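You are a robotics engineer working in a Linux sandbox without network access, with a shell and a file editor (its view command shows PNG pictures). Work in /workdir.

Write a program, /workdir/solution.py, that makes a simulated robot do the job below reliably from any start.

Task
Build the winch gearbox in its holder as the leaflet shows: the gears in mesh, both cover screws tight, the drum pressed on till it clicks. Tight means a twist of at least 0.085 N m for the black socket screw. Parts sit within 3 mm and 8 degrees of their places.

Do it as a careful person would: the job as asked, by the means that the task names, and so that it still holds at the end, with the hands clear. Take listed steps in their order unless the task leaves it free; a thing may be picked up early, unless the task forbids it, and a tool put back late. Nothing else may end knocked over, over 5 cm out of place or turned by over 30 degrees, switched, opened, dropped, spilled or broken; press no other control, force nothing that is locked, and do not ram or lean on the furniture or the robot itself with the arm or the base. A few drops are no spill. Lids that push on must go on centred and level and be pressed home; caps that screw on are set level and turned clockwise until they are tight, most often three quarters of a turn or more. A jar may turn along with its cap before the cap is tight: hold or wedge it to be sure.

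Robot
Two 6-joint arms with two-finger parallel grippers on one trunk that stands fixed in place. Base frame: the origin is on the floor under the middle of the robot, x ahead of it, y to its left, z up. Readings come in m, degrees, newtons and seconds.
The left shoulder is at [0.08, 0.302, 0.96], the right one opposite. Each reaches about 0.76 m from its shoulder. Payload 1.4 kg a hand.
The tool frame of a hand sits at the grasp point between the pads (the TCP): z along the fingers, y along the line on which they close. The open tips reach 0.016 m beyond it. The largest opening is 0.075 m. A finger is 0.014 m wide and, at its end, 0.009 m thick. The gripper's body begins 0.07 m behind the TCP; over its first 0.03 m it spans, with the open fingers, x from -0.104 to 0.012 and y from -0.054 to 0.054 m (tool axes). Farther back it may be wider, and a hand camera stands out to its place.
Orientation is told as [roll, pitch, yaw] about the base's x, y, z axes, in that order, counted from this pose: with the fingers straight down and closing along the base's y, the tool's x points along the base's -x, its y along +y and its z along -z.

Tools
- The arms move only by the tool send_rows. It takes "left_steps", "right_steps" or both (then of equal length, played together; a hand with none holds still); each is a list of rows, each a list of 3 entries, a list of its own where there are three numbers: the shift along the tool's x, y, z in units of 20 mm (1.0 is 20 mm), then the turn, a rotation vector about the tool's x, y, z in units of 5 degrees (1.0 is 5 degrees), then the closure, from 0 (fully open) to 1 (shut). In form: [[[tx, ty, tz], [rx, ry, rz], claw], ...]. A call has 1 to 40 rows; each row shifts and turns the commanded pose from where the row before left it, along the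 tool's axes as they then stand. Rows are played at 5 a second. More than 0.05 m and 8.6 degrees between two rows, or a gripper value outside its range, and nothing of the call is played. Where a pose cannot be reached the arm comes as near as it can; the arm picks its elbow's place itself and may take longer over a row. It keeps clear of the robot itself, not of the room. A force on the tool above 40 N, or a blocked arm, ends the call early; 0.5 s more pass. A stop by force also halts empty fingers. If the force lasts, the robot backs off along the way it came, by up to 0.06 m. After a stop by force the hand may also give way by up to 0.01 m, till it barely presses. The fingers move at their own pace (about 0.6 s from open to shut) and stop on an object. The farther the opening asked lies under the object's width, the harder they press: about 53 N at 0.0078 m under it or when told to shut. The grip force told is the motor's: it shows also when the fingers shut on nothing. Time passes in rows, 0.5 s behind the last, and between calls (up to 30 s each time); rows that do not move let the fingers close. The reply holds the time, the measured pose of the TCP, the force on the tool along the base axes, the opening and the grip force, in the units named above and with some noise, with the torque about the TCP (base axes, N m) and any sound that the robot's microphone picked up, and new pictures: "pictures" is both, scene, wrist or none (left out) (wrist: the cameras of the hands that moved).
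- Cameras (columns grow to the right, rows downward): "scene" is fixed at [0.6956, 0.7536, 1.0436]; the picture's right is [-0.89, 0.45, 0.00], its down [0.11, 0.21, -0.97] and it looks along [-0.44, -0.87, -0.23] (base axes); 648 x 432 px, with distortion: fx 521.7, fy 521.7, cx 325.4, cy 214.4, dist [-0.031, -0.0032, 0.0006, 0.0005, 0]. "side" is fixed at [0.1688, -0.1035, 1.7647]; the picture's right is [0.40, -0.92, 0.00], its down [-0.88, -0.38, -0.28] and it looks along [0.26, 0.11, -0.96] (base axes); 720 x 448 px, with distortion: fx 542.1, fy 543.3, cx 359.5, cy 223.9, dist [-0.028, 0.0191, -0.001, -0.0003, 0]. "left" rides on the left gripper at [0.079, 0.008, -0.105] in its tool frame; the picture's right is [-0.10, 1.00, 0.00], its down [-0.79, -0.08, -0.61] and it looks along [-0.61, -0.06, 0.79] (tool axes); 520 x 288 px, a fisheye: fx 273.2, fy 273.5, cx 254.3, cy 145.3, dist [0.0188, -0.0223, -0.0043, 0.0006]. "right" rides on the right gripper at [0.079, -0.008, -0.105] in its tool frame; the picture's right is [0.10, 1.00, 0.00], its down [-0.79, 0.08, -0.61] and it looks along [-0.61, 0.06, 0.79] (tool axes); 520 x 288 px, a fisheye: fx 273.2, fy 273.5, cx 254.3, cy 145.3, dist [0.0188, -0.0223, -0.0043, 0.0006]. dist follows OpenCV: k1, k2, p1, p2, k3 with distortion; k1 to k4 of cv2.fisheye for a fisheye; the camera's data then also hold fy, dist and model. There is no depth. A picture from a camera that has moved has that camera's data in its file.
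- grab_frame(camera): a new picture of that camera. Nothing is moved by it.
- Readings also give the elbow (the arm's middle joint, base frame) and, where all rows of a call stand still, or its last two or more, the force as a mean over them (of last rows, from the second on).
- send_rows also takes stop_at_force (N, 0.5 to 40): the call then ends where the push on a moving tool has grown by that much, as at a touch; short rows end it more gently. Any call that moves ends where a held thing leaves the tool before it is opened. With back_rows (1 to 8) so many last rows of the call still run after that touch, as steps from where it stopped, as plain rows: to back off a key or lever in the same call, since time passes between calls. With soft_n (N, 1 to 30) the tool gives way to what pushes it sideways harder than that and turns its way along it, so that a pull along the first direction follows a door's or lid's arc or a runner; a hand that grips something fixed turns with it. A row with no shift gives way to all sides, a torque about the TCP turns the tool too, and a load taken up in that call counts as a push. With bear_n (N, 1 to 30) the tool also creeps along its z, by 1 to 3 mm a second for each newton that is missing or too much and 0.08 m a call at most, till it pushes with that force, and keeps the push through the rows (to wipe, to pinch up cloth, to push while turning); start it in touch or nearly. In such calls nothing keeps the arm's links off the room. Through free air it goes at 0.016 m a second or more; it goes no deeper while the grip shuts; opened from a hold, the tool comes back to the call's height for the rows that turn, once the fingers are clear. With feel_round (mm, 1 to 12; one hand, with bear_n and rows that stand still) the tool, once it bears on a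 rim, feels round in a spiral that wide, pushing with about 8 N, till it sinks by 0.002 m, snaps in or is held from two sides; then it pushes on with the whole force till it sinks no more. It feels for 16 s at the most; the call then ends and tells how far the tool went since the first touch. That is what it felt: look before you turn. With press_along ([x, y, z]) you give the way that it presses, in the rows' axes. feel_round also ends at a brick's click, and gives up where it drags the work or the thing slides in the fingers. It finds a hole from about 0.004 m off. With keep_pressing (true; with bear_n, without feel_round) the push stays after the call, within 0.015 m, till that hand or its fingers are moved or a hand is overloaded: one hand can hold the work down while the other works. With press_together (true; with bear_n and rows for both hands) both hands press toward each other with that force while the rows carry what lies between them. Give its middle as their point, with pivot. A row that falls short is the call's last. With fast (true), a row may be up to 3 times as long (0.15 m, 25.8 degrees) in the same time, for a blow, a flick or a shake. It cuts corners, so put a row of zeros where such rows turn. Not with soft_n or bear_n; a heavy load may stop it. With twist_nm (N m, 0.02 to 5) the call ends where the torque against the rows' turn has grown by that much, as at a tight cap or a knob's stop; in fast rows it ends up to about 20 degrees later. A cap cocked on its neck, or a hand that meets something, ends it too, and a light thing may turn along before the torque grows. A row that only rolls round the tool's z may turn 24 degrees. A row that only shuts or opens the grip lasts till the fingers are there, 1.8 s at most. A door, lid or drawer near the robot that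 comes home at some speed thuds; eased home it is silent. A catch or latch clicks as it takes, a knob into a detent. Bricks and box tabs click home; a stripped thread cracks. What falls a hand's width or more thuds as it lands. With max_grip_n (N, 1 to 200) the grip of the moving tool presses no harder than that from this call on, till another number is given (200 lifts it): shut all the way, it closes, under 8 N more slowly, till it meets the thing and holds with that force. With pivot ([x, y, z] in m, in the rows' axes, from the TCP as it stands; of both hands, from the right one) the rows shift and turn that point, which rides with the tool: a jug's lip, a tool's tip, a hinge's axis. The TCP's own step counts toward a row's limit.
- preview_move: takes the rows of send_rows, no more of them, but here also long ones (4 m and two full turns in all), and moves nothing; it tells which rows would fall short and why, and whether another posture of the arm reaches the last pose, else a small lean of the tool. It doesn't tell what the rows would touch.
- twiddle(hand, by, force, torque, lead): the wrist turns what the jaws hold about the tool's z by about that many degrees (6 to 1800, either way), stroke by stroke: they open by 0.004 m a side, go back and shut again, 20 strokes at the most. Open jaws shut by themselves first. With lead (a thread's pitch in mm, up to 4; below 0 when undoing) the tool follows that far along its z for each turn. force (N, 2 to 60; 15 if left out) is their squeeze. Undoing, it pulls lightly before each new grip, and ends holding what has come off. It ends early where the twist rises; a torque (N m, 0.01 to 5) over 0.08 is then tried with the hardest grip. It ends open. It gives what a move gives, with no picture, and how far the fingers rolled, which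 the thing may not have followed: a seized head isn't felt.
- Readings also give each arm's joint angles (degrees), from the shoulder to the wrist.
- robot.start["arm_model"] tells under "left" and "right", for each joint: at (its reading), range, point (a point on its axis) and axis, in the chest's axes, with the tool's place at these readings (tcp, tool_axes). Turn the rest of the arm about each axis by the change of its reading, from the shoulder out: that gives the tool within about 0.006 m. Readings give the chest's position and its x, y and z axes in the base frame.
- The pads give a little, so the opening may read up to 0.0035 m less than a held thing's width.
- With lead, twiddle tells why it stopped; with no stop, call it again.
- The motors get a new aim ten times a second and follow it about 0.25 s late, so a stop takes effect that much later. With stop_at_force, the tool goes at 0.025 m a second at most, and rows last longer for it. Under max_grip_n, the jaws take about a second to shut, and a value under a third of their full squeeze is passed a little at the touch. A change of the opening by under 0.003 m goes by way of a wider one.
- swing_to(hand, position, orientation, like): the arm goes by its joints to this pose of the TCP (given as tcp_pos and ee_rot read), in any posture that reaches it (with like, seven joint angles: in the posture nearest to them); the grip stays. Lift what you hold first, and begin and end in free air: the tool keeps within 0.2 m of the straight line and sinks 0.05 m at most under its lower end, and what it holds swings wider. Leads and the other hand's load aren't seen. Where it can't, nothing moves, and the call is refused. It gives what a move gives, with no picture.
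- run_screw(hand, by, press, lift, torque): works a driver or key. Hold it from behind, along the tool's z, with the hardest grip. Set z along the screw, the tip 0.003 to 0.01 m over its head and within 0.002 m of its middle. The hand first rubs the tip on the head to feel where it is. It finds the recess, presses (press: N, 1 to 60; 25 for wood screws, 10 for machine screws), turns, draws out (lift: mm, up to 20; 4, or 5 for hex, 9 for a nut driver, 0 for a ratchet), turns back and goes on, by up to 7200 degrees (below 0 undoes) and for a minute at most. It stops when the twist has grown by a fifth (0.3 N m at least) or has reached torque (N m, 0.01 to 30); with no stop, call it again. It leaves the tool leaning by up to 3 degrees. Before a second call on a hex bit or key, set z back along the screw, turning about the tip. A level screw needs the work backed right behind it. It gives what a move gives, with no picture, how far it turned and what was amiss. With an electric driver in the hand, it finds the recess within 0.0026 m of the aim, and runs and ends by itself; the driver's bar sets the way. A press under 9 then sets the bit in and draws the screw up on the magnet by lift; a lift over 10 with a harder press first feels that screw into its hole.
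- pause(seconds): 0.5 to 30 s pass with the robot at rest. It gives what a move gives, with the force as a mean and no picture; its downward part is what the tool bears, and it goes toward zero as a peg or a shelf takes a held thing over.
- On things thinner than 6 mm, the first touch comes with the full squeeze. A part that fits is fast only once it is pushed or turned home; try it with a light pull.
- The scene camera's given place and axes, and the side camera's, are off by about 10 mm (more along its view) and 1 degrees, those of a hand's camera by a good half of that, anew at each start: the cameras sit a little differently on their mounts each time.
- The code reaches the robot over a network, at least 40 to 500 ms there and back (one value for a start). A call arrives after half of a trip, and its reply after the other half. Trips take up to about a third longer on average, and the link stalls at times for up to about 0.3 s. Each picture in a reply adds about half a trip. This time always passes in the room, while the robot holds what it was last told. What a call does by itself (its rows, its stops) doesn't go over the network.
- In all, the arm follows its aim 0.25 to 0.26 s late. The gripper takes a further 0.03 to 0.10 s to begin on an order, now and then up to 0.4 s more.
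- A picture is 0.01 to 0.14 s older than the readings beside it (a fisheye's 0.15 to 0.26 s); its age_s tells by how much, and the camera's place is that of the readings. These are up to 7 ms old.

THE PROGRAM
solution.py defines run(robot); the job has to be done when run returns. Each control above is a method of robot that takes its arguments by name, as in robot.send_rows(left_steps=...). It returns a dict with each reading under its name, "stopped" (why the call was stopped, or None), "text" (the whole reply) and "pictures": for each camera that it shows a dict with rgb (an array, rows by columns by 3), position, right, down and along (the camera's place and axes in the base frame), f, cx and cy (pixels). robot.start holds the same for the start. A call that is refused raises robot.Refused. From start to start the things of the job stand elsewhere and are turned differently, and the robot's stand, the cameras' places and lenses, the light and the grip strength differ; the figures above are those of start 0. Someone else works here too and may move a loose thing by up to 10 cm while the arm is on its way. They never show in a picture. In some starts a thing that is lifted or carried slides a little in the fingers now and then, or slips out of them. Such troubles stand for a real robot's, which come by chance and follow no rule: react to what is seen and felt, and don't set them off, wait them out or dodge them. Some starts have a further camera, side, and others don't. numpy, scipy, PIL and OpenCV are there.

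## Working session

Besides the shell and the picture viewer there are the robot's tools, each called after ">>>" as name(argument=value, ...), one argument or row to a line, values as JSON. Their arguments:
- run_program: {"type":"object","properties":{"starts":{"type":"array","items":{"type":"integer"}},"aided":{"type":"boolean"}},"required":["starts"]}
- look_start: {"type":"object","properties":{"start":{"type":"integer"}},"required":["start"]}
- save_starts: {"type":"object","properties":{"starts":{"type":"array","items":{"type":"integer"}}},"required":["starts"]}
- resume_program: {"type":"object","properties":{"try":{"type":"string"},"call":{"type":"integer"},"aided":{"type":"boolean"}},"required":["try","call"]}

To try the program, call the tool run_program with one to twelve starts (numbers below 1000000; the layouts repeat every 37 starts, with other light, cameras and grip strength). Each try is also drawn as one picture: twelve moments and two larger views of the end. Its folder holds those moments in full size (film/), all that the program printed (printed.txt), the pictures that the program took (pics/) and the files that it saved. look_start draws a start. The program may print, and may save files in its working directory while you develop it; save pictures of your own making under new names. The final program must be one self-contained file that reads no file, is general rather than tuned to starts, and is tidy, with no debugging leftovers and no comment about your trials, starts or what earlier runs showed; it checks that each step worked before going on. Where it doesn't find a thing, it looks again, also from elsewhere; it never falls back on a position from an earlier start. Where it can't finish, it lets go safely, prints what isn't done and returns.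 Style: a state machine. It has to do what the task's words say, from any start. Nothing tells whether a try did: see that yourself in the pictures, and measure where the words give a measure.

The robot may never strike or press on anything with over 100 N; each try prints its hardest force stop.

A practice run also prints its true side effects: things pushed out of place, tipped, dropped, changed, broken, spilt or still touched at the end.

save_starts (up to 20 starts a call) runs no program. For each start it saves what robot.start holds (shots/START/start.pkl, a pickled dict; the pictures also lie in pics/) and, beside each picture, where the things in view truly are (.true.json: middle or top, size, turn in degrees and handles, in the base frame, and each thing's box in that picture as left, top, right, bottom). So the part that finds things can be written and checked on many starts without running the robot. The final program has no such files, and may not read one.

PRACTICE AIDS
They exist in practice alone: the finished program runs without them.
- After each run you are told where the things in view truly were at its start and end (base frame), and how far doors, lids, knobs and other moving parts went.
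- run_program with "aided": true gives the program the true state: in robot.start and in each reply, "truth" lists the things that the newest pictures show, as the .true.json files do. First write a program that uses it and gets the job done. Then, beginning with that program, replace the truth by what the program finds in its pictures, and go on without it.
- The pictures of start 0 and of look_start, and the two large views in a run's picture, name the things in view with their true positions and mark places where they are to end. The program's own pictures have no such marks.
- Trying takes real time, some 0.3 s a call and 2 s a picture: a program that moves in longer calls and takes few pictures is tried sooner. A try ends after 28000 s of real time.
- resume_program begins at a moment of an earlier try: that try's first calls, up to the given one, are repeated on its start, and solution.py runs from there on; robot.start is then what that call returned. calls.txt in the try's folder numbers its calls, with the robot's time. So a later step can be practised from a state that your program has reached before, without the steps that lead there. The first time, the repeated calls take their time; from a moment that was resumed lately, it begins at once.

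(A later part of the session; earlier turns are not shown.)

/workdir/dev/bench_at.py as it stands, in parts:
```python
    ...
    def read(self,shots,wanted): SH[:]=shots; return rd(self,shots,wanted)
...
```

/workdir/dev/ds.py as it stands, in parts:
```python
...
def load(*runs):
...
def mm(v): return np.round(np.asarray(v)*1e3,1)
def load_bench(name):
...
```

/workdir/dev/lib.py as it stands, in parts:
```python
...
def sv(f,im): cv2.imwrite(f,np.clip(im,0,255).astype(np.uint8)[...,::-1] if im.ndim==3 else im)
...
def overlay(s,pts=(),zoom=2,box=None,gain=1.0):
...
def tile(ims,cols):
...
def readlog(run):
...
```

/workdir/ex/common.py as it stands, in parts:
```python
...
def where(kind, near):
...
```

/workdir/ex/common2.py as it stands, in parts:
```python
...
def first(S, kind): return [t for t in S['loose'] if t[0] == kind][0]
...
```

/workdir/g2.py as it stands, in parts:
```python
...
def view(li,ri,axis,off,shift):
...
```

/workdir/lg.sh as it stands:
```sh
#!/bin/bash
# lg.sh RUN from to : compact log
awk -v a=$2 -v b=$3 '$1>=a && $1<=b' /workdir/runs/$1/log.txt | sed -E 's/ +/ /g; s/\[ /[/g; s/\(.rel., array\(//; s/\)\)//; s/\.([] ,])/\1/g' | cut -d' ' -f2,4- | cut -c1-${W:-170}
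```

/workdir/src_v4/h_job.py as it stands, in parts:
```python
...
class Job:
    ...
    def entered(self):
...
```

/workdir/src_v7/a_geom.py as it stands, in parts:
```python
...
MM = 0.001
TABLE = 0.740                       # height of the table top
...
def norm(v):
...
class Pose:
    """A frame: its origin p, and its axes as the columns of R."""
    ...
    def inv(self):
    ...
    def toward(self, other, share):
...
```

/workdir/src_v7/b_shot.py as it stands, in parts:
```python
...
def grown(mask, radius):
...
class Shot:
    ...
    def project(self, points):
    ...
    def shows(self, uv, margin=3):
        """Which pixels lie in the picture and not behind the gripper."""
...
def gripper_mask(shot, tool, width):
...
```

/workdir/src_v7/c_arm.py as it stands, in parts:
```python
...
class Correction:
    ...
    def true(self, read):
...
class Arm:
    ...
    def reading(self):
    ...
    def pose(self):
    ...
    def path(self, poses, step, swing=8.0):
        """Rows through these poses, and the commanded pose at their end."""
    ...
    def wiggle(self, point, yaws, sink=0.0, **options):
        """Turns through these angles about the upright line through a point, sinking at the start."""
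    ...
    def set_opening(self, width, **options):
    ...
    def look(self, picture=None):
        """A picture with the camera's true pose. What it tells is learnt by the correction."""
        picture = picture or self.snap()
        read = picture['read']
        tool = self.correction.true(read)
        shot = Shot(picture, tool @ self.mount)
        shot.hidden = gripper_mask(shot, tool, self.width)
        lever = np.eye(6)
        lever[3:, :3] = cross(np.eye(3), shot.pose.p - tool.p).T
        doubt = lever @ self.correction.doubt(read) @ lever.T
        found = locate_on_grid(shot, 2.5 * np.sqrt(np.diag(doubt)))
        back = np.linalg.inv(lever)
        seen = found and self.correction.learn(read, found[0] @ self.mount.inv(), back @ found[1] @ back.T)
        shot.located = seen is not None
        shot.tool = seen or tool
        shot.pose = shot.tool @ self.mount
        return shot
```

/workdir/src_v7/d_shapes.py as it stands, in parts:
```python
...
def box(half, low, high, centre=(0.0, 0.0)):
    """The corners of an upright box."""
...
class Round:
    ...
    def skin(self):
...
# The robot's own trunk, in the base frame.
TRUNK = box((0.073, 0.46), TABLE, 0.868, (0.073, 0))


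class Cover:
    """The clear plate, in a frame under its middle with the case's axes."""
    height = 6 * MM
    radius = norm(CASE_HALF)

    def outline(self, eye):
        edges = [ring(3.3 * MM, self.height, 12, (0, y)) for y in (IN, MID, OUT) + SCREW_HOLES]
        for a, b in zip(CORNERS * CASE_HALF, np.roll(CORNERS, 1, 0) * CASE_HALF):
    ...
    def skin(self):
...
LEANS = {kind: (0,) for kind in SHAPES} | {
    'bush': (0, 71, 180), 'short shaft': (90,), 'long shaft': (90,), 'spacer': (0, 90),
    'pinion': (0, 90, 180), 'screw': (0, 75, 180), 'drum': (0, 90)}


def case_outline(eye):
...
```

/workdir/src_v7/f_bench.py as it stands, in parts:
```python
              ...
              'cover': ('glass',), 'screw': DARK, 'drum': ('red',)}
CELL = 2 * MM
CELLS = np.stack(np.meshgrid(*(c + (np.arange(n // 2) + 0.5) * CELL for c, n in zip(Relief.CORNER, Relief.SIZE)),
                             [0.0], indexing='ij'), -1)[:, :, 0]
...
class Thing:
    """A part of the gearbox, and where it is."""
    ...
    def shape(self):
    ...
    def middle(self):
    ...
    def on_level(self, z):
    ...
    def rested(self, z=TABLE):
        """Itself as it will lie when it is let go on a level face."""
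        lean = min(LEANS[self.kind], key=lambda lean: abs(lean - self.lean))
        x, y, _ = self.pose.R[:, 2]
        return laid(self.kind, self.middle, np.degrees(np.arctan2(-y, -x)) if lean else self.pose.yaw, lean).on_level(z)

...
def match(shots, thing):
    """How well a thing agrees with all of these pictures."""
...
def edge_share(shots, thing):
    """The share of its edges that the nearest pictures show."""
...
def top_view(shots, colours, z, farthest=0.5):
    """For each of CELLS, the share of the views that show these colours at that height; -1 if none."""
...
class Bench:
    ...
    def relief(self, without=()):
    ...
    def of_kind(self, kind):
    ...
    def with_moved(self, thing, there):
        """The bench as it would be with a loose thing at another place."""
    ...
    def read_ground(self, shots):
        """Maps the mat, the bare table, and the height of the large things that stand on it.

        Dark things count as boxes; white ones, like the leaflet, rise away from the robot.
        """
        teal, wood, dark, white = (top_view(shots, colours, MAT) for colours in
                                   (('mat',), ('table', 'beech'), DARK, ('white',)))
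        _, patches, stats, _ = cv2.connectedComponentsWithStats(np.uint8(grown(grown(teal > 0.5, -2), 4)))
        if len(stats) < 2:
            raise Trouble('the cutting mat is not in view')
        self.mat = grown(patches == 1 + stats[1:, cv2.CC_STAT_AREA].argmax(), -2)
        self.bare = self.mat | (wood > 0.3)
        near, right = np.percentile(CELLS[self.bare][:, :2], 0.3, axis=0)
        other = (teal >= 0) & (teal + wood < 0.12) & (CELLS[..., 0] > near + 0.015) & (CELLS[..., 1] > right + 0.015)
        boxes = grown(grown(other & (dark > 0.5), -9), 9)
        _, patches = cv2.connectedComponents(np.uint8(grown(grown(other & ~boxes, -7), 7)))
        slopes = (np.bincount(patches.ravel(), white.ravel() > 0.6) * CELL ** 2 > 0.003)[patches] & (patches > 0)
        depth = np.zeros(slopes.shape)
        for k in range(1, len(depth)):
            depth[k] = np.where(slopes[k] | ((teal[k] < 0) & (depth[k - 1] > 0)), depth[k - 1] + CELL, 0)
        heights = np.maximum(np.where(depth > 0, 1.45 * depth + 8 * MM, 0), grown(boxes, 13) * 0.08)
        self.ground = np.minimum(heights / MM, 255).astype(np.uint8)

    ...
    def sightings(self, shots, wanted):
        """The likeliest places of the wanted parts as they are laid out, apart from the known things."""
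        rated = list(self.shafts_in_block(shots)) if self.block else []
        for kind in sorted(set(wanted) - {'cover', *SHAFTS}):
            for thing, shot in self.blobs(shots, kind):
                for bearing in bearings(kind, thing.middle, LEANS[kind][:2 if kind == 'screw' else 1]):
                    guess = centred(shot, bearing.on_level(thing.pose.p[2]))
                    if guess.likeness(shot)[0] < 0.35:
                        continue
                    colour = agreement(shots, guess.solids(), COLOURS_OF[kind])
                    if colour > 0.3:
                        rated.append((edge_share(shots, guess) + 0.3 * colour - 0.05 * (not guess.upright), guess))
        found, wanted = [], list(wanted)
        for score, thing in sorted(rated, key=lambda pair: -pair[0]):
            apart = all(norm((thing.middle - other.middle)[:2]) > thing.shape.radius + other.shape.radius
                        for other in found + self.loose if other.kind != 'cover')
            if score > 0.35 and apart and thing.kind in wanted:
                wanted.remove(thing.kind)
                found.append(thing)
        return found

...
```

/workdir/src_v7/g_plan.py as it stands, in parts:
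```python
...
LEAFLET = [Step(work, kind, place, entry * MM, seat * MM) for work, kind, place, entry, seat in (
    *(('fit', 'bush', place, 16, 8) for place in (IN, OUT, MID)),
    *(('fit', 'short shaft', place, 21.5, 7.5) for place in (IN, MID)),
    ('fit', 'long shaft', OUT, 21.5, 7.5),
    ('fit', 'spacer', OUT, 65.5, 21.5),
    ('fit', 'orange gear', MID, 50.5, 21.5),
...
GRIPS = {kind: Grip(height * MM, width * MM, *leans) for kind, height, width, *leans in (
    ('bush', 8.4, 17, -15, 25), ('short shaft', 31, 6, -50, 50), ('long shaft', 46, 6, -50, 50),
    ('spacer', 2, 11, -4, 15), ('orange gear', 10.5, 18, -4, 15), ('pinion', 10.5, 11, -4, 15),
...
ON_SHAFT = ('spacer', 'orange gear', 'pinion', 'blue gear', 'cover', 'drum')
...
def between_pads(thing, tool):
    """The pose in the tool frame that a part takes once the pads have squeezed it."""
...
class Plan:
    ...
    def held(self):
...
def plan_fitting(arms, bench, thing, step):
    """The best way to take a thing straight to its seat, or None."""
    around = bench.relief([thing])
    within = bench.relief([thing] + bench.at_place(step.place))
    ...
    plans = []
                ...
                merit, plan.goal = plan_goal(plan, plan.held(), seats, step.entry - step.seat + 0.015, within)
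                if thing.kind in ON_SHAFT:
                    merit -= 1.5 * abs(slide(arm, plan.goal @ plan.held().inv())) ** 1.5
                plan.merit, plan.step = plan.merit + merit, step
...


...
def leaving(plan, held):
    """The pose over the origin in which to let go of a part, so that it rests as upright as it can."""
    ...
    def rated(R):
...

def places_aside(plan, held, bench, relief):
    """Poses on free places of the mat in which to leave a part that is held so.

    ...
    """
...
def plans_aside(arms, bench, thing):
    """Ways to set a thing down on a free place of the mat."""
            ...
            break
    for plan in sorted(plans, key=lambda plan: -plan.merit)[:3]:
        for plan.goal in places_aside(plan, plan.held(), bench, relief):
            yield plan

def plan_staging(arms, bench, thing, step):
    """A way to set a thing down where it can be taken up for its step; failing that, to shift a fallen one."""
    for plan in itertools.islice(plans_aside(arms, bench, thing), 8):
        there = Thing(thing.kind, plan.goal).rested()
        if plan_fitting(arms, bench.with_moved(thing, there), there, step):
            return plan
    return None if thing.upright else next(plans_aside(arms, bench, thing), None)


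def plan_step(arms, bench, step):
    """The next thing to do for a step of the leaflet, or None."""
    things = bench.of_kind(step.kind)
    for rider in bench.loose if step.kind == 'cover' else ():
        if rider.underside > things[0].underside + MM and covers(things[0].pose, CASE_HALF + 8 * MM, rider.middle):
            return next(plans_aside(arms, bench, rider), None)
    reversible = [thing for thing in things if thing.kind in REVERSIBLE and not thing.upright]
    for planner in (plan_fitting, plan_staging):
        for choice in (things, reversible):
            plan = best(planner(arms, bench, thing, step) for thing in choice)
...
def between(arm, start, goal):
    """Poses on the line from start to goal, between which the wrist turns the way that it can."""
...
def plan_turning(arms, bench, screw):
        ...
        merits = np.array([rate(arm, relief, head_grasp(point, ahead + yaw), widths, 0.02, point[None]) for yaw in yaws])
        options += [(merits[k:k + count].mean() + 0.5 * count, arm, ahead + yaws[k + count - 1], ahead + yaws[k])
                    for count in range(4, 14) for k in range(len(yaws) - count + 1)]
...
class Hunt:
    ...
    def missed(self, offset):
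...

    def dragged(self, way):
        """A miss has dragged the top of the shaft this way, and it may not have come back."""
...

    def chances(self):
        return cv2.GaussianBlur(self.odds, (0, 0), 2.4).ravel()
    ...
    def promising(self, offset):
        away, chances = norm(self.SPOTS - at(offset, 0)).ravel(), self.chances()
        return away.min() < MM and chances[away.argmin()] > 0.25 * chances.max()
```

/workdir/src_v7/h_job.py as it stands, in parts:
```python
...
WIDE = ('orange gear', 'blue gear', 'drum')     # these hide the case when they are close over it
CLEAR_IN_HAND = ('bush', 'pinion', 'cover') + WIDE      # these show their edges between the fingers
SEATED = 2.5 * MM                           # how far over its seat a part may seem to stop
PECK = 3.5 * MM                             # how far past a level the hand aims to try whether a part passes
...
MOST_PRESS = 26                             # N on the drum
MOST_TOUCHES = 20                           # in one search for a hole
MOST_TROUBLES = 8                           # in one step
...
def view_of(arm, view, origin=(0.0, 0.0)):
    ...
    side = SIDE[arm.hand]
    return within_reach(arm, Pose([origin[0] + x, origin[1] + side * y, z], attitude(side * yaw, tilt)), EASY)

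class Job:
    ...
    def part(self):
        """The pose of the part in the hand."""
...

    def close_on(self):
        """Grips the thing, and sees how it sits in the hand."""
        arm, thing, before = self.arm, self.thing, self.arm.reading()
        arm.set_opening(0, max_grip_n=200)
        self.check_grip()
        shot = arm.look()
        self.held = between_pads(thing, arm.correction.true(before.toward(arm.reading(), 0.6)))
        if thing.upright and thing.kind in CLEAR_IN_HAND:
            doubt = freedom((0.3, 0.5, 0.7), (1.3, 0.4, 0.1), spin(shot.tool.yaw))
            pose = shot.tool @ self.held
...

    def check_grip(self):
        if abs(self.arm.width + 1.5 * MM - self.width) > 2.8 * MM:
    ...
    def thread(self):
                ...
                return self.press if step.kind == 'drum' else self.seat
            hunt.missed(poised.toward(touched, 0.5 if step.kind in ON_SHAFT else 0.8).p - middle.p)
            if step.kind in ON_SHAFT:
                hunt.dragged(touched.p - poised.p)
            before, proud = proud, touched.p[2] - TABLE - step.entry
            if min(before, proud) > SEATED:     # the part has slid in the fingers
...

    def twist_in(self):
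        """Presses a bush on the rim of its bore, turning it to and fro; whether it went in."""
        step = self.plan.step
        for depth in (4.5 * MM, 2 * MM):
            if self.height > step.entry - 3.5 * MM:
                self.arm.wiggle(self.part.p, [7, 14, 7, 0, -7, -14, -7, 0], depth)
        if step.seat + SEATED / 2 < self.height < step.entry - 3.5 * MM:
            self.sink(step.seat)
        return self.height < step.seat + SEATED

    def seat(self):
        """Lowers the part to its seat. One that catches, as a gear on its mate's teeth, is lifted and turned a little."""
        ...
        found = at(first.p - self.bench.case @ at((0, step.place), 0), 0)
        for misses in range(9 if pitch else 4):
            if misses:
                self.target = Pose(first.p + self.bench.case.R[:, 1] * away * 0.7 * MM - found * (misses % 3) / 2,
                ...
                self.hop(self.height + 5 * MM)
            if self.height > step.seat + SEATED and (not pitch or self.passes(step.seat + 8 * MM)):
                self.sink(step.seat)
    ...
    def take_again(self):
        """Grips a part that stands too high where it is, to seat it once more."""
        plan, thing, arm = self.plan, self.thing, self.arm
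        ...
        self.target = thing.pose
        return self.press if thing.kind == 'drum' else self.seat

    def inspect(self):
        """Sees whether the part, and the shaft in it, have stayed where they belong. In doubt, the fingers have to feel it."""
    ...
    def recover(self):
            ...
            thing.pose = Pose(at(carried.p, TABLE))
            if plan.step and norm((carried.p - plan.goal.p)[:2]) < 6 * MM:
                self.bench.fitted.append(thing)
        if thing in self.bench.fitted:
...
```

```bash
cd /workdir && W=150 ./lg.sh 038_start27 270 316 | cut -c1-150;  W=150 ./lg.sh 038_start27 346 357; grep "   case" runs/038_start27/log.txt | head -1 | cut -c1-600
```

```text
270 hover move 9 [1 , -1 , 53.4] F [0 0 1] w 8.10 
271 look thread [0.4 -0.5 -0.2] [1.4 -1.6 53.1]
272 hover move 8 [0.4, -0.6, 52.3] F [1 -0 2] w 8.10 
273 look thread [-0 0.2 0.2] [0.4 -0.4 52.4]
274 thread sink touch 12 [0.3, -0.9, 41.2] F [-0 -1 3] w 8.10 STOP 
274 == seat screw
275 let_go set_opening 2 [0.5, -0.6, 40.8] F [-2 -2 1] w 16.90 
275 == inspect screw
276 rise shift 8 [320 -41.8 835.8] F [2 2 -1] w 16.90 
277 look inspect [-0.6 0.3 -0.6] 
277 see_case [319.6 -99.6 740 ] d [0 -0 -0.1 -0.2 -0.2 0 ] share 0.47 
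277 inspect [319.8 -41.4 781.4] d [0.2 -0.5 -0 0 0 -0.6] share 0.79 ([0.33, -0.042, 0.789], 0, -162.0)
277 likeness 0.79
277 == choose screw
277 plan screw [509.9 -156 740 ] right (-84, 8, 0) 24.00 goal [319.5 -157.6 782 ] 24 step 7.87 BLIND tilt 8
277 == examine screw
278 go_toward move 34 [502.3 -176.9 799.2] F [5 1 -0] w 75.00 
279 look views_from [-3.4 -0.2 0.5] 
280 go_toward move 34 [492.5 -191.3 820.5] F [1 0 2] w 75.00 
281 look views_from [0.9 -0.5 1.6] 
281 see_thing [509.9 -155.2 740 ] d [0 0 0 0.1 0.9 -0 ] share 0.32 ([0.33, -0.042, 0.789], 0, -162.0)
281 likeness 0.00
281 !! TROUBLE the screw is not where it was
281 == recover screw
281 == survey screw
282 go_toward move 18 [210.6 -160.6 880 ] F [-0 -1 1] w 75.00 
284 go_toward move 11 [329.4 -158.6 869.8] F [-1 -1 1] w 75.00 
286 go_toward move 11 [449.7 -210.3 880.3] F [-0 -0 1] w 75.00 
288 go_toward move 16 [459.3 -349.5 879.5] F [-0 -1 1] w 75.00 
290 go_toward move 19 [409.4 -417.9 869.8] F [0 1 1] w 75.00 
292 go_toward move 21 [319.3 -300.3 869.1] F [-0 -0 1] w 75.00 
294 go_toward move 14 [218.8 -348.6 879.6] F [-0 -0 1] w 75.00 
296 go_toward move 11 [239 -430 948.7] F [0 -0 1] w 75.00 
297 go_toward move 28 [208.9 -40.3 881.2] F [-1 -0 2] w 75.00 
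299 go_toward move 10 [327.8 -29.1 869.9] F [-1 2 0] w 75.00 
301 go_toward move 11 [448.4 9.6 878.1] F [5 -3 0] w 75.00 
303 go_toward move 15 [461 150.4 881.3] F [0 -0 1] w 75.00 
305 go_toward move 18 [409.6 219 870.6] F [-0 -0 1] w 75.00 
307 go_toward move 22 [320.2 101.5 870.1] F [0 -1 1] w 75.00 
309 go_toward move 10 [219.1 149.1 880.2] F [-1 -0 1] w 75.00 
310 case [319.6 -99.6 740 ] -0.12 block [511.4 -24.6 740 ] drum [397 -117 740] screw~ [301 11 743]
310 == choose screw
310 == examine screw
311 go_toward move 22 [298 -1.1 803.7] F [0 -2 1] w 75.00 
312 look views_from [-0.6 0.3 -1.4] 
313 go_toward move 16 [291.1 -0.6 829.8] F [0 -1 2] w 75.00 
314 look views_from [-0.1 0.5 -0.7] 
314 see_thing [307.8 -44.4 790.7] d [0 0 1.2 0.1 1 -0 ] share 0.43 ([0.304, -0.038, 0.796], 0, -53.0)
314 likeness 0.63
314 see_thing [307.8 -44.4 790.7] d [0 -0 1.3 -0.1 0 0 ] share 0.43 ([0.304, -0.038, 0.796], 0, -53.0)
314 likeness 0.60
314 found screw [300.9 -40.8 792.8] -27 75 ([0.304, -0.038, 0.796], 0, -53.0) choose
314 == choose screw
314 plan screw [307.8 -44.4 790.7] right (0, 20, 0) 24.00 goal [433 3 741.3] 120 ASIDE 2.52 BLIND tilt -28
314 == approach screw
315 go_toward move 27 [240.9 430.9 949.4] F [1 -0 1] w 75.00 
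316 go_toward move 28 [295.6 -37.6 827.5] F [-0 -1 2] w 23.90 
346 look views_from [-0.2 0.5 1.7] 
346 see_thing [438.5 93.1 740 ] d [0 0 0 0 -0.3 -0 ] share 0.59 ([0.448, 0.093, 0.748], 0, 90.0)
346 likeness 0.80
346 see_thing [438.4 93.3 740 ] d [0 0 0 -0.1 0.2 -0 ] share 0.79 ([0.448, 0.093, 0.748], 0, 90.0)
346 likeness 0.81
346 found screw [438.4 93.3 748 ] 0 0 ([0.448, 0.093, 0.748], 0, 90.0) choose
346 == choose screw
346 plan screw [438.4 93.3 740 ] right (48, 20, 0) 24.00 goal [319.5 -157.6 782 ] 24 step 9.30 tilt 20
346 == approach screw
347 go_toward move 22 [238.7 430.8 947.3] F [1 1 1] w 75.20 
348 go_toward move 23 [434.2 91.7 784 ] F [-3 -4 1] w 23.70 
349 look approach [0.5 -1.2 -0.3] 
349 see_thing [438.4 93 740 ] d [0 0 0 -0 -0.2 -0 ] share 0.66 ([0.448, 0.093, 0.748], 0, 90.0)
349 likeness 0.80
349 == grip screw
350 descend move 3 [435.5 91.1 776.1] F [1 1 2] w 23.70 
351 look grip [0.1 0.5 0 ] 
351 see_thing [438.5 93.1 740 ] d [0 0 0 0.1 0 -0 ] share 0.69 ([0.448, 0.093, 0.748], 0, 90.0)
351 likeness 0.81
352 descend move 3 [437.1 91.8 768.9] F [1 2 2] w 23.70 
353 close_on set_opening 2 [436.8 91.6 768.5] F [0 1 2] w 8.30 
354 look close_on [-1.4 1 -0.3] 
354 == carry screw
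355 STOP stopped in row 17 (right hand): the held thing left the tool; the commanded pose is now the measured one
355 !! TROUBLE the part has slipped out of the fingers
355 == recover screw
356 recover set_opening 2 [351 -86.7 842.8] F [0 -0 1] w 24.10 
356 == search screw
357 go_toward move 11 [352.3 -84.3 880.9] F [-0 -1 1] w 75.10 
  35  103.4    case [320.2 -99.7 740. ] 0.02 block [511.4 -24.5 740. ] cover [ 523 -222  750] long shaft [512  -8 748] short shaft [515  60 748] short shaft [513  26 748] blue gear [ 370 -253  740] orange gear [338  59 740] drum [ 397 -118  740] screw [ 296 -245  740] screw [ 510 -156  740] bush [434 144 740] bush [518 129 740] spacer [ 229 -193  740] pinion [590 -14 740] bush [248  18 740]
```

```bash
cd /workdir && W=150 ./lg.sh 038_start25 428 472 | cut -c1-150; python3 dev/tp.py 038_start25 428 500 screw cover case
```

```text
428 tighten set_opening 2 [481.5 157.6 806.7] F [-1 0 0] w 7.90 
429 STOP stopped in row 3 (left hand): the torque grew by the amount asked; the commanded pose is now the measured one
429 tighten twist 50 [480.9 156.3 806.4] F [0 -0 1] w 7.90 STOP ('T', 0.0, -40) 
430 tighten set_opening 2 [480.8 156.4 806.6] F [0 0 0] w 20.30 
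430 == check_screw screw
431 rise shift 7 [480.7 155.7 829.8] F [0 0 -2] w 20.30 
432 look check_screw [1 2.2 -1.2] 
432 see_case [480.2 100.2 740 ] d [-0 -0 -0.4 -0.4 -0.3 0 ] share 0.53 
432 check_screw [480.8 158.2 777.1] d [-0 0.2 -0 0 -0 -0.9] share 0.61 ([0.48, 0.158, 0.786], 0, 126.0)
432 == choose screw
432 == reach_screw screw
433 go_toward move 34 [480.3 42.6 829.4] F [1 -1 0] w 20.30 
434 look reach_screw [-0.3 -0.3 -1 ] 
434 see_case [480.2 100.3 740 ] d [-0 -0 -0.1 -0.1 0 0 ] share 0.47 
434 reach_screw [479.9 42.4 780.2] d [0 0 -0 0.4 0.1 -0 ] share 0.67 ([0.48, 0.042, 0.789], 0, -10.0)
435 go_toward move 31 [490.8 32.8 829.6] F [-4 3 -0] w 20.30 
436 look reach_screw [-6.1 4.4 -2.5] 
436 see_case [480.4 100.2 740 ] d [0 -0 -0.1 0.2 -0 -0 ] share 0.47 
436 reach_screw [479.6 42.2 780.2] d [0.1 0.2 -0 -0.1 0 -0 ] share 0.82 ([0.48, 0.042, 0.789], 0, -10.0)
437 descend move 5 [472.5 45.6 816.9] F [5 -3 -1] w 20.30 
438 descend move 4 [488 37.1 805.4] F [-12 7 5] w 20.30 
438 == run_down screw
439 STOP stopped in row 1 (left hand): the force on the tool passed its limit at 40 N (the readings are from after the stop); the
439 run_down move 14 [488.1 36.1 803.9] F [-27 18 6] w 15.80 STOP ('T', -0.04, -61) stops so far: 1, the hardest at 40 N
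439 !! TROUBLE the fingers stand 16 mm apart on the screw
439 == recover screw
440 recover set_opening 2 [488.9 36.6 804.4] F [-18 11 6] w 19.80 stops so far: 1, the hardest at 40 N
440 == choose screw
440 == reach_screw screw
441 go_toward move 33 [478.1 43.7 830.7] F [-0 0 1] w 19.90 stops so far: 1, the hardest at 40 N
442 look reach_screw [0.2 -0.2 0.3] 
442 see_case [480.1 100.3 740 ] d [0 -0 0.2 -0.3 0.1 0 ] share 0.42 
442 reach_screw [479.9 42.3 780.2] d [0.1 -0 0 0.4 -0 -0 ] share 0.73 ([0.48, 0.042, 0.789], 0, -10.0)
443 go_toward move 24 [478.2 43.1 825.4] F [7 -4 -0] w 19.90 stops so far: 1, the hardest at 40 N
444 look reach_screw [0.1 -0.1 -1.2] 
444 see_case [480.2 100.3 740 ] d [-0 -0 0 0 0 0] share 0.50 
444 reach_screw [479.9 42.2 780.2] d [0.2 0.2 0 0.2 -0.1 -0.1] share 0.69 ([0.48, 0.042, 0.789], 0, -10.0)
445 descend move 4 [478.8 43.5 814.5] F [-2 1 -0] w 19.90 stops so far: 1, the hardest at 40 N
446 descend move 3 [478.7 42.3 807.8] F [-1 0 0] w 19.90 stops so far: 1, the hardest at 40 N
446 == run_down screw
447 run_down move 11 [480.4 41.3 808.1] F [2 -2 1] w 9.10 ('T', 0.06, -151) stops so far: 1, the hardest at 40 N
448 run_down move 11 [481.3 41.7 809.1] F [-2 1 0] w 19.70 ('T', -0.02, -82) stops so far: 1, the hardest at 40 N
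449 run_down move 11 [480.5 41.1 810.4] F [5 -4 2] w 8.40 ('T', 0.05, -151) stops so far: 1, the hardest at 40 N
450 run_down move 11 [479.8 41.3 807.9] F [-0 0 -1] w 20.70 ('T', -0.04, -81) stops so far: 1, the hardest at 40 N
451 run_down move 11 [479.8 41.2 809.6] F [5 -4 1] w 9.20 ('T', 0.06, -151) stops so far: 1, the hardest at 40 N
452 run_down move 11 [481.3 42.4 810.3] F [0 -1 1] w 20.20 ('T', -0.06, -82) stops so far: 1, the hardest at 40 N
453 run_down move 11 [480.5 41.3 811.9] F [4 -4 4] w 0.00 ('T', 0.03, -151) stops so far: 1, the hardest at 40 N
453 !! TROUBLE the fingers stand 0 mm apart on the screw
453 == recover screw
454 recover set_opening 2 [481.5 41 811.1] F [-1 0 2] w 20.40 stops so far: 1, the hardest at 40 N
454 == choose screw
454 == reach_screw screw
455 go_toward move 11 [480.1 41.8 831.5] F [0 -1 0] w 20.40 stops so far: 1, the hardest at 40 N
456 look reach_screw [0.1 0.7 0.2] 
456 see_case [480.5 100.5 740 ] d [0 -0 0.3 0.3 0.1 0 ] share 0.50 
456 reach_screw [480.7 42.6 779.7] d [-0 -0.2 0 0.4 0.1 -0 ] share 0.79 ([0.48, 0.043, 0.788], 0, 88.0)
457 go_toward move 27 [478.7 43.4 825.7] F [5 -4 -1] w 20.40 stops so far: 1, the hardest at 40 N
458 look reach_screw [-2 1.4 -0.7] 
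458 see_case [480.6 100.5 740 ] d [0 0 0 0.1 0 -0 ] share 0.43 
458 reach_screw [480.5 42.7 779.8] d [0.2 -0 -0 0.1 0.1 -0 ] share 0.71 ([0.48, 0.043, 0.788], 0, 88.0)
459 descend move 5 [479.6 42.9 814.4] F [5 -3 -0] w 20.40 stops so far: 1, the hardest at 40 N
460 descend move 3 [480.2 43.4 807.9] F [6 -3 -2] w 20.40 stops so far: 1, the hardest at 40 N
460 == run_down screw
461 STOP stopped in row 6 (left hand): the held thing left the tool; the commanded pose is now the measured one
461 !! TROUBLE the part has slipped out of the fingers
461 == recover screw
462 recover set_opening 2 [477.8 43.5 808.6] F [-2 1 1] w 19.50 stops so far: 1, the hardest at 40 N
462 == choose screw
462 == reach_screw screw
463 go_toward move 19 [478.1 42.5 828.1] F [-3 2 1] w 19.50 stops so far: 1, the hardest at 40 N
464 look reach_screw [-0.1 -0.1 -0.1] 
464 see_case [480.2 100.4 740 ] d [0 -0 -0.3 -0.4 -0.1 0 ] share 0.48 
464 reach_screw [479.9 42.5 779.8] d [-0.1 -0.2 -0 0.2 0.1 -0 ] share 0.79 ([0.48, 0.042, 0.788], 0, 70.0)
465 go_toward move 24 [477.1 43.5 826.1] F [4 -3 -0] w 19.50 stops so far: 1, the hardest at 40 N
466 look reach_screw [1.4 -1 0.4] 
466 see_case [480.1 100.3 740 ] d [0 0 0.1 -0.1 -0.1 0 ] share 0.45 
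466 reach_screw [479.6 42.3 779.8] d [-0 0 -0 -0.1 0 -0 ] share 0.78 ([0.48, 0.042, 0.788], 0, 70.0)
467 descend move 4 [479 44.1 814 ] F [-6 4 1] w 19.50 stops so far: 1, the hardest at 40 N
468 descend move 2 [479.8 42.4 809 ] F [-2 2 1] w 19.50 stops so far: 1, the hardest at 40 N
468 == run_down screw
469 run_down move 11 [480.3 42.1 807.8] F [-2 1 2] w 8.30 ('T', 0.07, -151) stops so far: 1, the hardest at 40 N
470 run_down move 11 [479.7 41.7 806.9] F [-4 4 -0] w 20.30 ('T', -0.03, -82) stops so far: 1, the hardest at 40 N
471 run_down move 11 [480.3 41.9 807.4] F [4 -5 1] w 8.70 ('T', 0.05, -151) stops so far: 1, the hardest at 40 N
472 run_down move 11 [480 42.8 807.7] F [3 -2 -0] w 19.40 ('T', -0.03, -82) stops so far: 1, the hardest at 40 N
428 clear gearbo 1,1,785 t0 | black socket 0,-58,789 t0 | black socket 0,58,786 t0 | purple gearb 0,0,763 t0
439 clear gearbo 1,1,785 t0 | black socket 0,-58,788 t0 | black socket 0,58,786 t0 | purple gearb 0,0,763 t0
441 clear gearbo 1,1,785 t0 | black socket 0,-58,789 t0 | black socket 0,58,786 t0 | purple gearb 0,0,763 t0
447 clear gearbo 1,1,785 t0 | black socket 0,-58,788 t0 | black socket 0,58,786 t0 | purple gearb 0,0,763 t0
451 clear gearbo 1,0,785 t0 | black socket 0,-58,788 t0 | black socket 0,58,786 t0 | purple gearb 0,0,763 t0
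453 clear gearbo 1,1,785 t0 | black socket 0,-58,788 t0 | black socket 0,58,786 t0 | purple gearb 0,0,763 t0
471 clear gearbo 1,0,785 t0 | black socket 0,-58,787 t0 | black socket 0,58,786 t0 | purple gearb 0,0,763 t0
473 clear gearbo 1,1,785 t0 | black socket 0,-58,787 t0 | black socket 0,58,786 t0 | purple gearb 0,0,763 t0
483 clear gearbo 1,1,785 t0 | black socket 0,-58,786 t0 | black socket 0,58,786 t0 | purple gearb 0,0,763 t0
```

```bash
cd /workdir && python3 dev/bench_at.py 038_start27 35 | tail -3; cat dev/t_det.py; cat dev/survey.py; cat > /tmp/g.py <<'E'
import sys; sys.path.insert(0,'/workdir/dev')
from ds import *
B,A,S=load_bench('038_start27_35')
log=readlog('038_start27'); T={}
for n,k,o in log[:36]:
    for t in o.get('truth') or []:
        if 'screw' in t['name'] or 'cover' in t['name'] or 'case' in t['name']: T[(t['name'],tuple(t['centre']))]=(t['tilt'],t['yaw'])
print(T)
o=[t for t in B.loose if t.kind=='screw'][1]; cv=B.of_kind('cover')[0]; print(mm(o.pose.p),mm(cv.pose.inv()@o.pose.p))
ims=[]
for k,s in enumerate(S):
    u=s.project(o.middle)
    if s.shows(u): ims.append(overlay(s,[(o.pose@o.shape.skin()[::3],(255,255,0)),(cv.pose@cv.shape.skin(),(255,0,0))],4,(*(u-45),*(u+45)))); print(k,mm(s.pose.p))
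sv('/workdir/v/a.png',tile(ims,4))
E
python3 /tmp/g.py
```

```text
exec(open('/workdir/dev/det.py').read())
ims=[];cr=[]
for run in [r for r in RUNS if '25' not in r]:
    S,T=anchored(run); t0=time.time(); B=Bench(); B.case=find_case(S); B.read(S,WANT)
    tt=lambda k:[t for t in T if k in t['name']]
    o=f'{run[9:]} {time.time()-t0:.0f}s'
    for n,p in (('parts block',B.block),('gearbox cover',B.rest)):
        for t in tt(n)[:1]: o+=f' {n[-5:]} {np.round((p.p-t["centre"])[:2]*1e3,1)} {wrap(p.yaw-t["yaw"]-90):.1f}' if p else f' NO {n}'
    for th in B.loose:
        d,t=min(((norm((th.middle-t['centre'])[:2]),t) for t in T if 'centre' in t),key=lambda x:x[0])
        if th.kind!='cover' and (KINDS.get(t['name'])!=th.kind or d>.006 or not th.upright):
            o+=f' | {th.kind} {th.lean:.0f} is {t["name"][-12:]} {d*1e3:.0f}'
            s=nearest_views(S,th.middle[None])[0]; c=s.project(th.middle); cr.append(overlay(s,[(th.pose@th.shape.outline(th.pose.inv()@s.pose.p)[0][::3],(255,255,0))],zoom=3,box=(c[0]-25,c[1]-25,c[0]+25,c[1]+25)))
    for k in set(WANT):
        if len(B.of_kind(k))<WANT.count(k): o+=' MISSING '+k
    print(o)
    h=B.relief().layers[1][::-2,::-2]; ims.append(np.dstack([np.clip(h.astype(float)**.5*16,0,255)]*3).astype(np.uint8)+np.uint8(B.mat[::-1,::-1,None]*(h[...,None]==0)*[0,60,0]))
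sv('/tmp/a.png',cv2.resize(tile([i[:400] for i in ims],4),None,fx=.55,fy=.55,interpolation=cv2.INTER_AREA)); cr and sv('/tmp/b.png',tile(cr,8))
exec(open('/workdir/dev/lib.py').read())
import json
def layout(s):
    out=[]
    for f in glob.glob(f'/workdir/shots/{s%37}/pics/*.true.json'):
        for t in json.load(open(f))['things']:
            if not any(o['name']==t['name'] and o['centre']==t['centre'] for o in out): out.append(t)
    return out
def survey_log(run):
    L=readlog(run); r=Fake(); r.start=L[0][2]; pics={h:[] for h in HANDS}; T=layout(int(run.split('start')[1]))
    for n,k,o in L[1:31]:
        if n=='grab_frame': pics[k['camera']].append(o['pictures'][k['camera']])
        for t in o.get('truth',[]):
            if not any(u['name']==t['name'] and norm(np.subtract(u['centre'],t['centre']))<.004 for u in T): T.append(t)
    return r,pics,T
RUNS=sorted(f.split('/')[-1] for f in glob.glob('/workdir/runs/022_*'))
def located(run):
    """shots with the grid frame moved onto the truth"""
    import os
    f=f'/workdir/v/{run}.pkl'
    if os.path.exists(f):
        D,T=pickle.load(open(f,'rb')); out=[]
        for d in D:
            s=Shot.__new__(Shot); s.__dict__=d; s.rgb=s.rgb.astype(np.float32); out.append(s)
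        return out,T
    r,pics,T=survey_log(run); out=[]; c=np.array([t['centre'] for t in T if 'case' in t['name']][0])
    for h in HANDS:
        a=Arm(r,h); a.mount=camera_on_tool(pics[h],a.nominal,a.width)
        for p in pics[h]: a.look(p)
        S=[a.look(p) for p in pics[h]]
        best=max(((align(s,case_outline,Pose(at(c,TABLE)),freedom((0,0,.5),(9,9,.1)),2.6)) for s in S[:2] if s.located),key=lambda x:x[1])
        d=at(np.round((c-best[0].p)/.01)*.01,0); print(run,h,(c-best[0].p)[:2]*1e3,round(best[1],2))
        for s in S: s.pose=s.pose.shifted(d); s.tool=s.tool.shifted(d); s.hand=h
        out+=S
    pickle.dump(([{**s.__dict__,'rgb':s.rgb.astype(np.uint8)} for s in out],T),open(f,'wb'))
    return out,T
KINDS={'bronze bush':'bush','short steel shaft':'short shaft','long steel shaft':'long shaft','black spacer':'spacer','orange double gear':'orange gear','white pinion':'pinion','blue output gear':'blue gear','black socket screw':'screw','red winch drum':'drum'}
def boxpts(c,size,yaw): return Pose(c,spin(yaw))@(np.array([[x,y,z] for x in(-.5,.5) for y in(-.5,.5) for z in(-.5,.5)])*size)
PAL=np.array([(0,110,60),(215,190,150),(170,120,40),(120,190,230),(255,255,255),(120,120,120),(0,0,0),(255,240,0),(255,120,0),(255,0,0),(0,0,255),(170,60,220)],np.uint8)
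_loc=located
def located(run):
    S,T=_loc(run)
    for s in S: s.mat_colour=np.array([62.,104,92])
    return S,T
{('clear gearbox cover', (0.536, -0.222, 0.753)): (0, -88.0), ('black socket screw', (0.508, -0.162, 0.764)): (0, -51.0), ('black socket screw', (0.306, -0.246, 0.748)): (0, 162.0), ('purple gearbox case', (0.33, -0.1, 0.763)): (0, -90.0), ('cover rest', (0.536, -0.219, 0.745)): (0, -88.0)}
[ 509.9 -156.   740. ] [-12.   66.5 -10. ]
1 [273.1  -0.6 985.7]
2 [350.2  46.2 958.5]
5 [272.4  82.8 991.8]
9 [ 348.6 -247.   971.7]
10 [ 375.2 -320.5  990.9]
12 [ 277.2 -284.1 1003.5]
```

View /workdir/v/a.png

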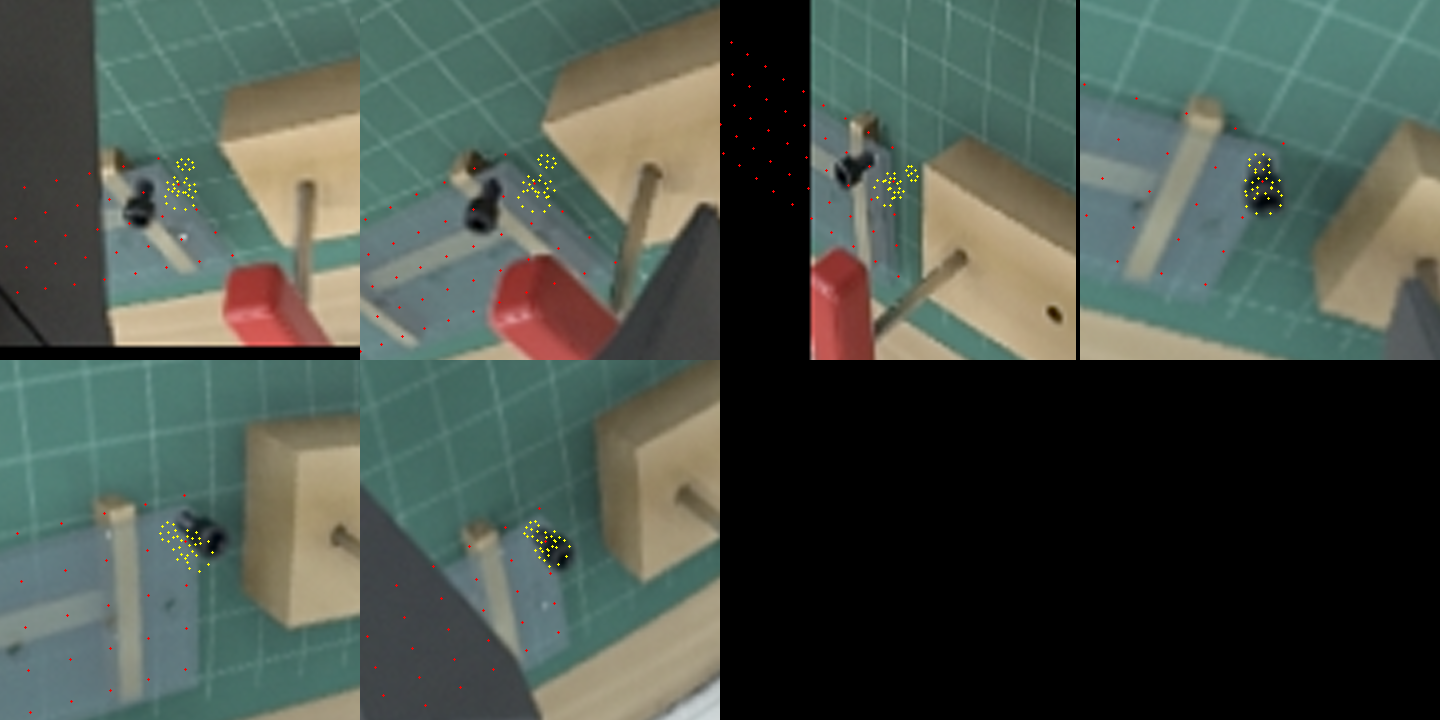

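```bash
cd /workdir && cat > /tmp/e1.py <<'E'
import sys; sys.path.insert(0,'/workdir/dev'); from ed import *
C,D,F,G,H='src/c_arm.py','src/d_shapes.py','src/f_bench.py','src/g_plan.py','src/h_job.py'
# trunk mask
sub(D,"""TRUNK = box((0.073, 0.46), TABLE, 0.868, (0.073, 0))
""","""TRUNK = box((0.073, 0.46), TABLE, 0.868, (0.073, 0))


def trunk_mask(shot):
    front, _, top = TRUNK.max(0)
    rows, columns = shot.hidden.shape
    pixels = np.dstack(np.meshgrid(np.arange(2, columns, 4), np.arange(2, rows, 4)))
    ahead = shot.on_level(pixels, min(top, shot.pose.p[2] - MM))[..., 0]
    return cv2.resize(ahead, (columns, rows)) < front
""")
sub(C,"shot.hidden = gripper_mask(shot, tool, self.width)","shot.hidden = gripper_mask(shot, tool, self.width) | trunk_mask(shot)")
sub(H,"Pose([origin[0] + x, origin[1] + side * y, z]","Pose([max(origin[0] + x, 0.22), origin[1] + side * y, z]")
# ground
sub(F,"""        Dark things count as boxes; white ones, like the leaflet, rise away from the robot.
""","""        Dark things count as boxes, with any paper that juts out from their top; white ones, like the
        leaflet, rise away from the robot.
""")
sub(F,"""        heights = np.maximum(np.where(depth > 0, 1.45 * depth + 8 * MM, 0), grown(boxes, 13) * 0.08)
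""","""        paper = grown(boxes, 15) & (top_view(shots, ('white',), TABLE + BOX_TOP) > 0.5)
        heights = np.maximum(np.where(depth > 0, 1.45 * depth + 8 * MM, 0), grown(boxes | paper, 4) * (BOX_TOP + 5 * MM))
""")
sub(F,"CELL = 2 * MM\n","BOX_TOP = 75 * MM                   # the height that is assumed of other things on the table\nCELL = 2 * MM\n")
# triangulation
sub(F,"""                        rated.append((edge_share(shots, guess) + 0.3 * colour - 0.05 * (not guess.upright), guess))
""","""                        views = [view for view in shots if view.shows(view.project(guess.middle))]
                        rated.append((edge_share(shots, guess) + 0.15 * colour + 0.3 * match(views, guess)
                                      - 0.05 * (not guess.upright), guess))
""")
# tipping
sub(F,"""        lean = min(LEANS[self.kind], key=lambda lean: abs(lean - self.lean))
""","""        leans = LEANS[self.kind][self.lean > TIPPING.get(self.kind, 180):]
        lean = min(leans, key=lambda lean: abs(lean - self.lean))
""")
sub(D,"""'screw': (0, 75, 180), 'drum': (0, 90)}
""","""'screw': (0, 75, 180), 'drum': (0, 90)}
TIPPING = {'bush': 25, 'screw': 10}         # beyond this lean, the top-heavy ones may fall over
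""")
# planning
sub(G,"('bush', 8.4, 17, -15, 25)","('bush', 7.7, 17, -15, 15)")
sub(G,"if thing.kind in ON_SHAFT:\n                    merit -=","if thing.kind in ON_SHAFT + ('bush',):\n                    merit -=")
sub(G,"""    for plan in sorted(plans, key=lambda plan: -plan.merit)[:3]:
""","""    for plan in sorted(plans, key=lambda plan: (not stands_up(thing, leaving(plan, plan.held())), -plan.merit))[:3]:
""")
sub(G,"""def places_aside(""","""def stands_up(thing, pose):
    return Thing(thing.kind, pose).rested().upright


def places_aside(""")
between(G,"def plan_staging(","def plan_step(",'''def plan_staging(arms, bench, thing, step):
    """A way to set a thing down where it can be taken up for its step; failing that, where it can be stood up."""
    def fits(bench, there):
        return plan_fitting(arms, bench, there, step)

    def rises(bench, there):
        return any(stands_up(there, plan.goal) for plan in itertools.islice(plans_aside(arms, bench, there), 1))

    plans = [copy.copy(plan) for plan in itertools.islice(plans_aside(arms, bench, thing), 10)]
    for suits in (fits,) if thing.upright else (fits, rises):
        for plan in plans:
            there = Thing(thing.kind, plan.goal).rested()
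            if suits(bench.with_moved(thing, there), there):
                return plan
    return plans[0] if plans and not thing.upright else None


''')
sub(G,"""(merits[k:k + count].mean() + 0.5 * count, arm""","""(merits[k:k + count].min() + 0.5 * count, arm""")
between(G,"    def dragged(","    def chances(","")
sub(G,"> 0.25 * chances.max()","> 0.45 * chances.max()")
# job
sub(H,"CLEAR_IN_HAND = ('bush', 'pinion', 'cover') + WIDE      # these show their edges between the fingers\n","")
sub(H,"MOST_TOUCHES = 20 ","MOST_TOUCHES = 24 ")
between(H,"    def close_on(","    def check_grip(",'''    def close_on(self):
        """Grips the thing, and works out how it sits in the hand."""
        arm, before = self.arm, self.arm.reading()
        arm.set_opening(0, max_grip_n=200)
        self.check_grip()
        arm.look()
        self.held = between_pads(self.thing, arm.correction.true(before.toward(arm.reading(), 0.6)))

''')
sub(H,"""            hunt.missed(poised.toward(touched, 0.5 if step.kind in ON_SHAFT else 0.8).p - middle.p)
            if step.kind in ON_SHAFT:
                hunt.dragged(touched.p - poised.p)
""","""            hunt.missed(poised.toward(touched, 0.35 if step.kind in ON_SHAFT else 0.8).p - middle.p)
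""")
between(H,"    def twist_in(","    def seat(",'''    def twist_in(self):
        """Presses a bush on the rim of its bore, turning it to and fro; whether it has entered."""
        inside = self.plan.step.entry - 3.4 * MM
        if self.height > inside:
            self.arm.wiggle(self.part.p, [7, 14, 7, 0, -7, -14, -7, 0], 4.5 * MM)
        return self.height < inside

''')
sub(H,"""        for misses in range(9 if pitch else 4):
""","""        for misses in range(9 if pitch else 1 if step.kind == 'bush' else 4):
""")
sub(H,"""            if self.height > step.seat + SEATED and (not pitch""","""            if self.height > step.seat + (SEATED if pitch else SEATED / 2) and (not pitch""")
sub(H,"""        return self.press if thing.kind == 'drum' else self.seat

    def inspect(""","""        return {'drum': self.press, 'bush': self.put_aside}.get(thing.kind, self.seat)

    def inspect(""")
sub(H,'''        """Grips a part that stands too high where it is, to seat it once more."""''','''        """Grips a part that stands too high, to seat it once more. A cocked bush has to stand on the mat first."""''')
sub(H,"""            if plan.step and norm((carried.p - plan.goal.p)[:2]) < 6 * MM:
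""","""            if plan.step and norm((carried.p - plan.goal.p)[:2]) < 6 * MM and carried.p[2] < TABLE + plan.step.entry - PECK:
""")
E
python3 /tmp/e1.py && cat dev/det.py | head -30; sed -i 's/^    S,T=anchored(run); t0/    S,T=anchored(run); [setattr(s,"hidden",s.hidden|trunk_mask(s)) for s in S]; t0/' dev/t_det.py; time python3 dev/t_det.py
```

```text
exec(open('/workdir/dev/survey.py').read())
import time
WANT=['bush']*3+['short shaft']*2+['long shaft','spacer','orange gear','pinion','blue gear','cover','screw','screw','drum']
def anchored(run):
    import os
    f=f'/workdir/v/a{run}.pkl'
    if not os.path.exists(f):
        r,pics,T=survey_log(run); out=[]; c=np.array([t['centre'] for t in T if 'case' in t['name']][0])
        for h in HANDS:
            a=Arm(r,h); a.mount=camera_on_tool(pics[h],a.nominal,a.width)
            for p in pics[h]: a.look(p)
            S=[a.look(p) for p in pics[h]]; case=find_case(S) or Pose(c-[.01,0,0]); d=at(np.round((c-case.p)/.01)*.01,0); d[1]*=abs(d[1])<.025; print(run,h,(c-case.p)[:2]*1e3,case.yaw)
            for s in S: s.pose=s.pose.shifted(d); s.tool=s.tool.shifted(d); s.hand=h; s.__dict__.pop('labels',None)
            out+=S
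        pickle.dump(([{**s.__dict__,'rgb':s.rgb.astype(np.uint8)} for s in out],T),open(f,'wb'))
    D,T=pickle.load(open(f,'rb')); out=[]
    for d in D:
        s=Shot.__new__(Shot); s.__dict__=d; s.rgb=s.rgb.astype(np.float32); out.append(s)
    return out,T
13 13s block [0.2 0.1] -0.1 cover [ 0.1 -0.4] 0.4 | screw 75 is socket screw 1
17 14s block [0.3 0.1] 0.3 cover [-0.3 -0.2] -0.0 | screw 75 is socket screw 3
18 10s block [-0.2 -1. ] -0.0 cover [0.1 0.3] 0.6
21 8s block [ 0.3 -0.3] -0.3 cover [-0.1  0.4] -0.0
23 13s block [ 0.6 -0.3] -0.1 cover [-0.4  0.2] 0.4 | screw 75 is socket screw 1
27 15s block [0.3 0.1] -0.2 cover [-1.1 -0.6] -1.9
30 12s block [-0.1 -0.7] 0.1 cover [-0.2  0.1] -0.3
35 11s block [0.3 0.9] 0.2 cover [0.  0.4] -0.5
4 12s block [ 0.  -0.1] -0.3 cover [0.4 0. ] 0.4
7 16s block [0.1 0.5] -0.4 cover [-0.3 -0.8] 0.1
9 13s block [0.5 0.6] -0.5 cover [ 0.4 -0. ] 0.4
real	2m17.425s
user	2m15.218s
sys	0m1.301s
```

```bash
cd /workdir && cat > /tmp/g2.py <<'E'
import json,glob
for s in range(37):
    o=set()
    for f in glob.glob(f'/workdir/shots/{s}/pics/*.true.json'):
        for t in json.load(open(f))['things']:
            if t.get('tilt',0)>5 and 'leaf' not in t['name'] or ('screw' in t['name'] and abs(t['centre'][2]-.748)>.002): o.add((t['name'],tuple(t['centre']),t.get('tilt')))
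    if o: print(s,o)
E
python3 /tmp/g2.py | cut -c1-200; cat > /tmp/g.py <<'E'
import sys; sys.path.insert(0,'/workdir/dev')
from ds import *
ims=[]
for name in ('038_start27_35','038_start65_89'):
    B,A,S=load_bench(name)
    for s in S: s.hidden=s.hidden|trunk_mask(s)
    want=[s.kind for s in LEAFLET if s.work=='fit'][2 if '65' in name else 0:]
    B.read(S,want); print([(t.kind,round(t.lean),*mm(t.pose.p).round().astype(int).tolist()) for t in B.loose])
    r=B.relief(); im=cv2.applyColorMap(np.uint8(np.clip(r.layers[1]*2.,0,255)),cv2.COLORMAP_VIRIDIS)[...,::-1]
    ims.append(np.ascontiguousarray(im[100:750,200:1150][::-1,::-1])[::2,::2])
    p=plan_step(A,B,LEAFLET[2]); print(p and (p.arm.hand,p.angles,p.step,mm(p.thing.pose.p)))
ims+=[np.where(s.hidden[...,None],overlay(s,[],1)//2+np.uint8([90,0,0]),overlay(s,[],1)) for s in (S[0],S[13])]
sv('/workdir/v/a.png',tile(ims,2))
E
python3 /tmp/g.py
```

```text
13 {('black socket screw', (0.375, 0.097, 0.744), 75)}
23 {('black socket screw', (0.528, 0.196, 0.744), 76)}
27 {('black socket screw', (0.508, -0.162, 0.764), 0)}
[('cover', 0, 523, -222, 750), ('long shaft', 0, 512, -8, 748), ('short shaft', 0, 515, 60, 748), ('short shaft', 0, 513, 26, 748), ('blue gear', 0, 370, -253, 740), ('orange gear', 0, 338, 59, 740), ('drum', 0, 397, -118, 740), ('screw', 0, 296, -246, 740), ('bush', 0, 434, 144, 740), ('bush', 0, 518, 129, 740), ('spacer', 0, 229, -193, 740), ('screw', 0, 510, -156, 740), ('bush', 0, 248, 18, 740), ('pinion', 0, 590, -14, 740)]Traceback (most recent call last):
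  File "/tmp/g.py", line 11, in <module>
    p=plan_step(A,B,LEAFLET[2]); print(p and (p.arm.hand,p.angles,p.step,mm(p.thing.pose.p)))
  File "src", line 1748, in plan_step
  File "src", line 1586, in best
  File "src", line 1586, in <genexpr>
  File "src", line 1748, in <genexpr>
  File "src", line 1730, in plan_staging
  File "src", line 1717, in plans_aside
  File "src", line 1717, in <lambda>
  File "src", line 1685, in leaving
  File "src", line 1681, in rated
  File "src", line 1058, in rested
TypeError: slice indices must be integers or None or have an __index__ method
```

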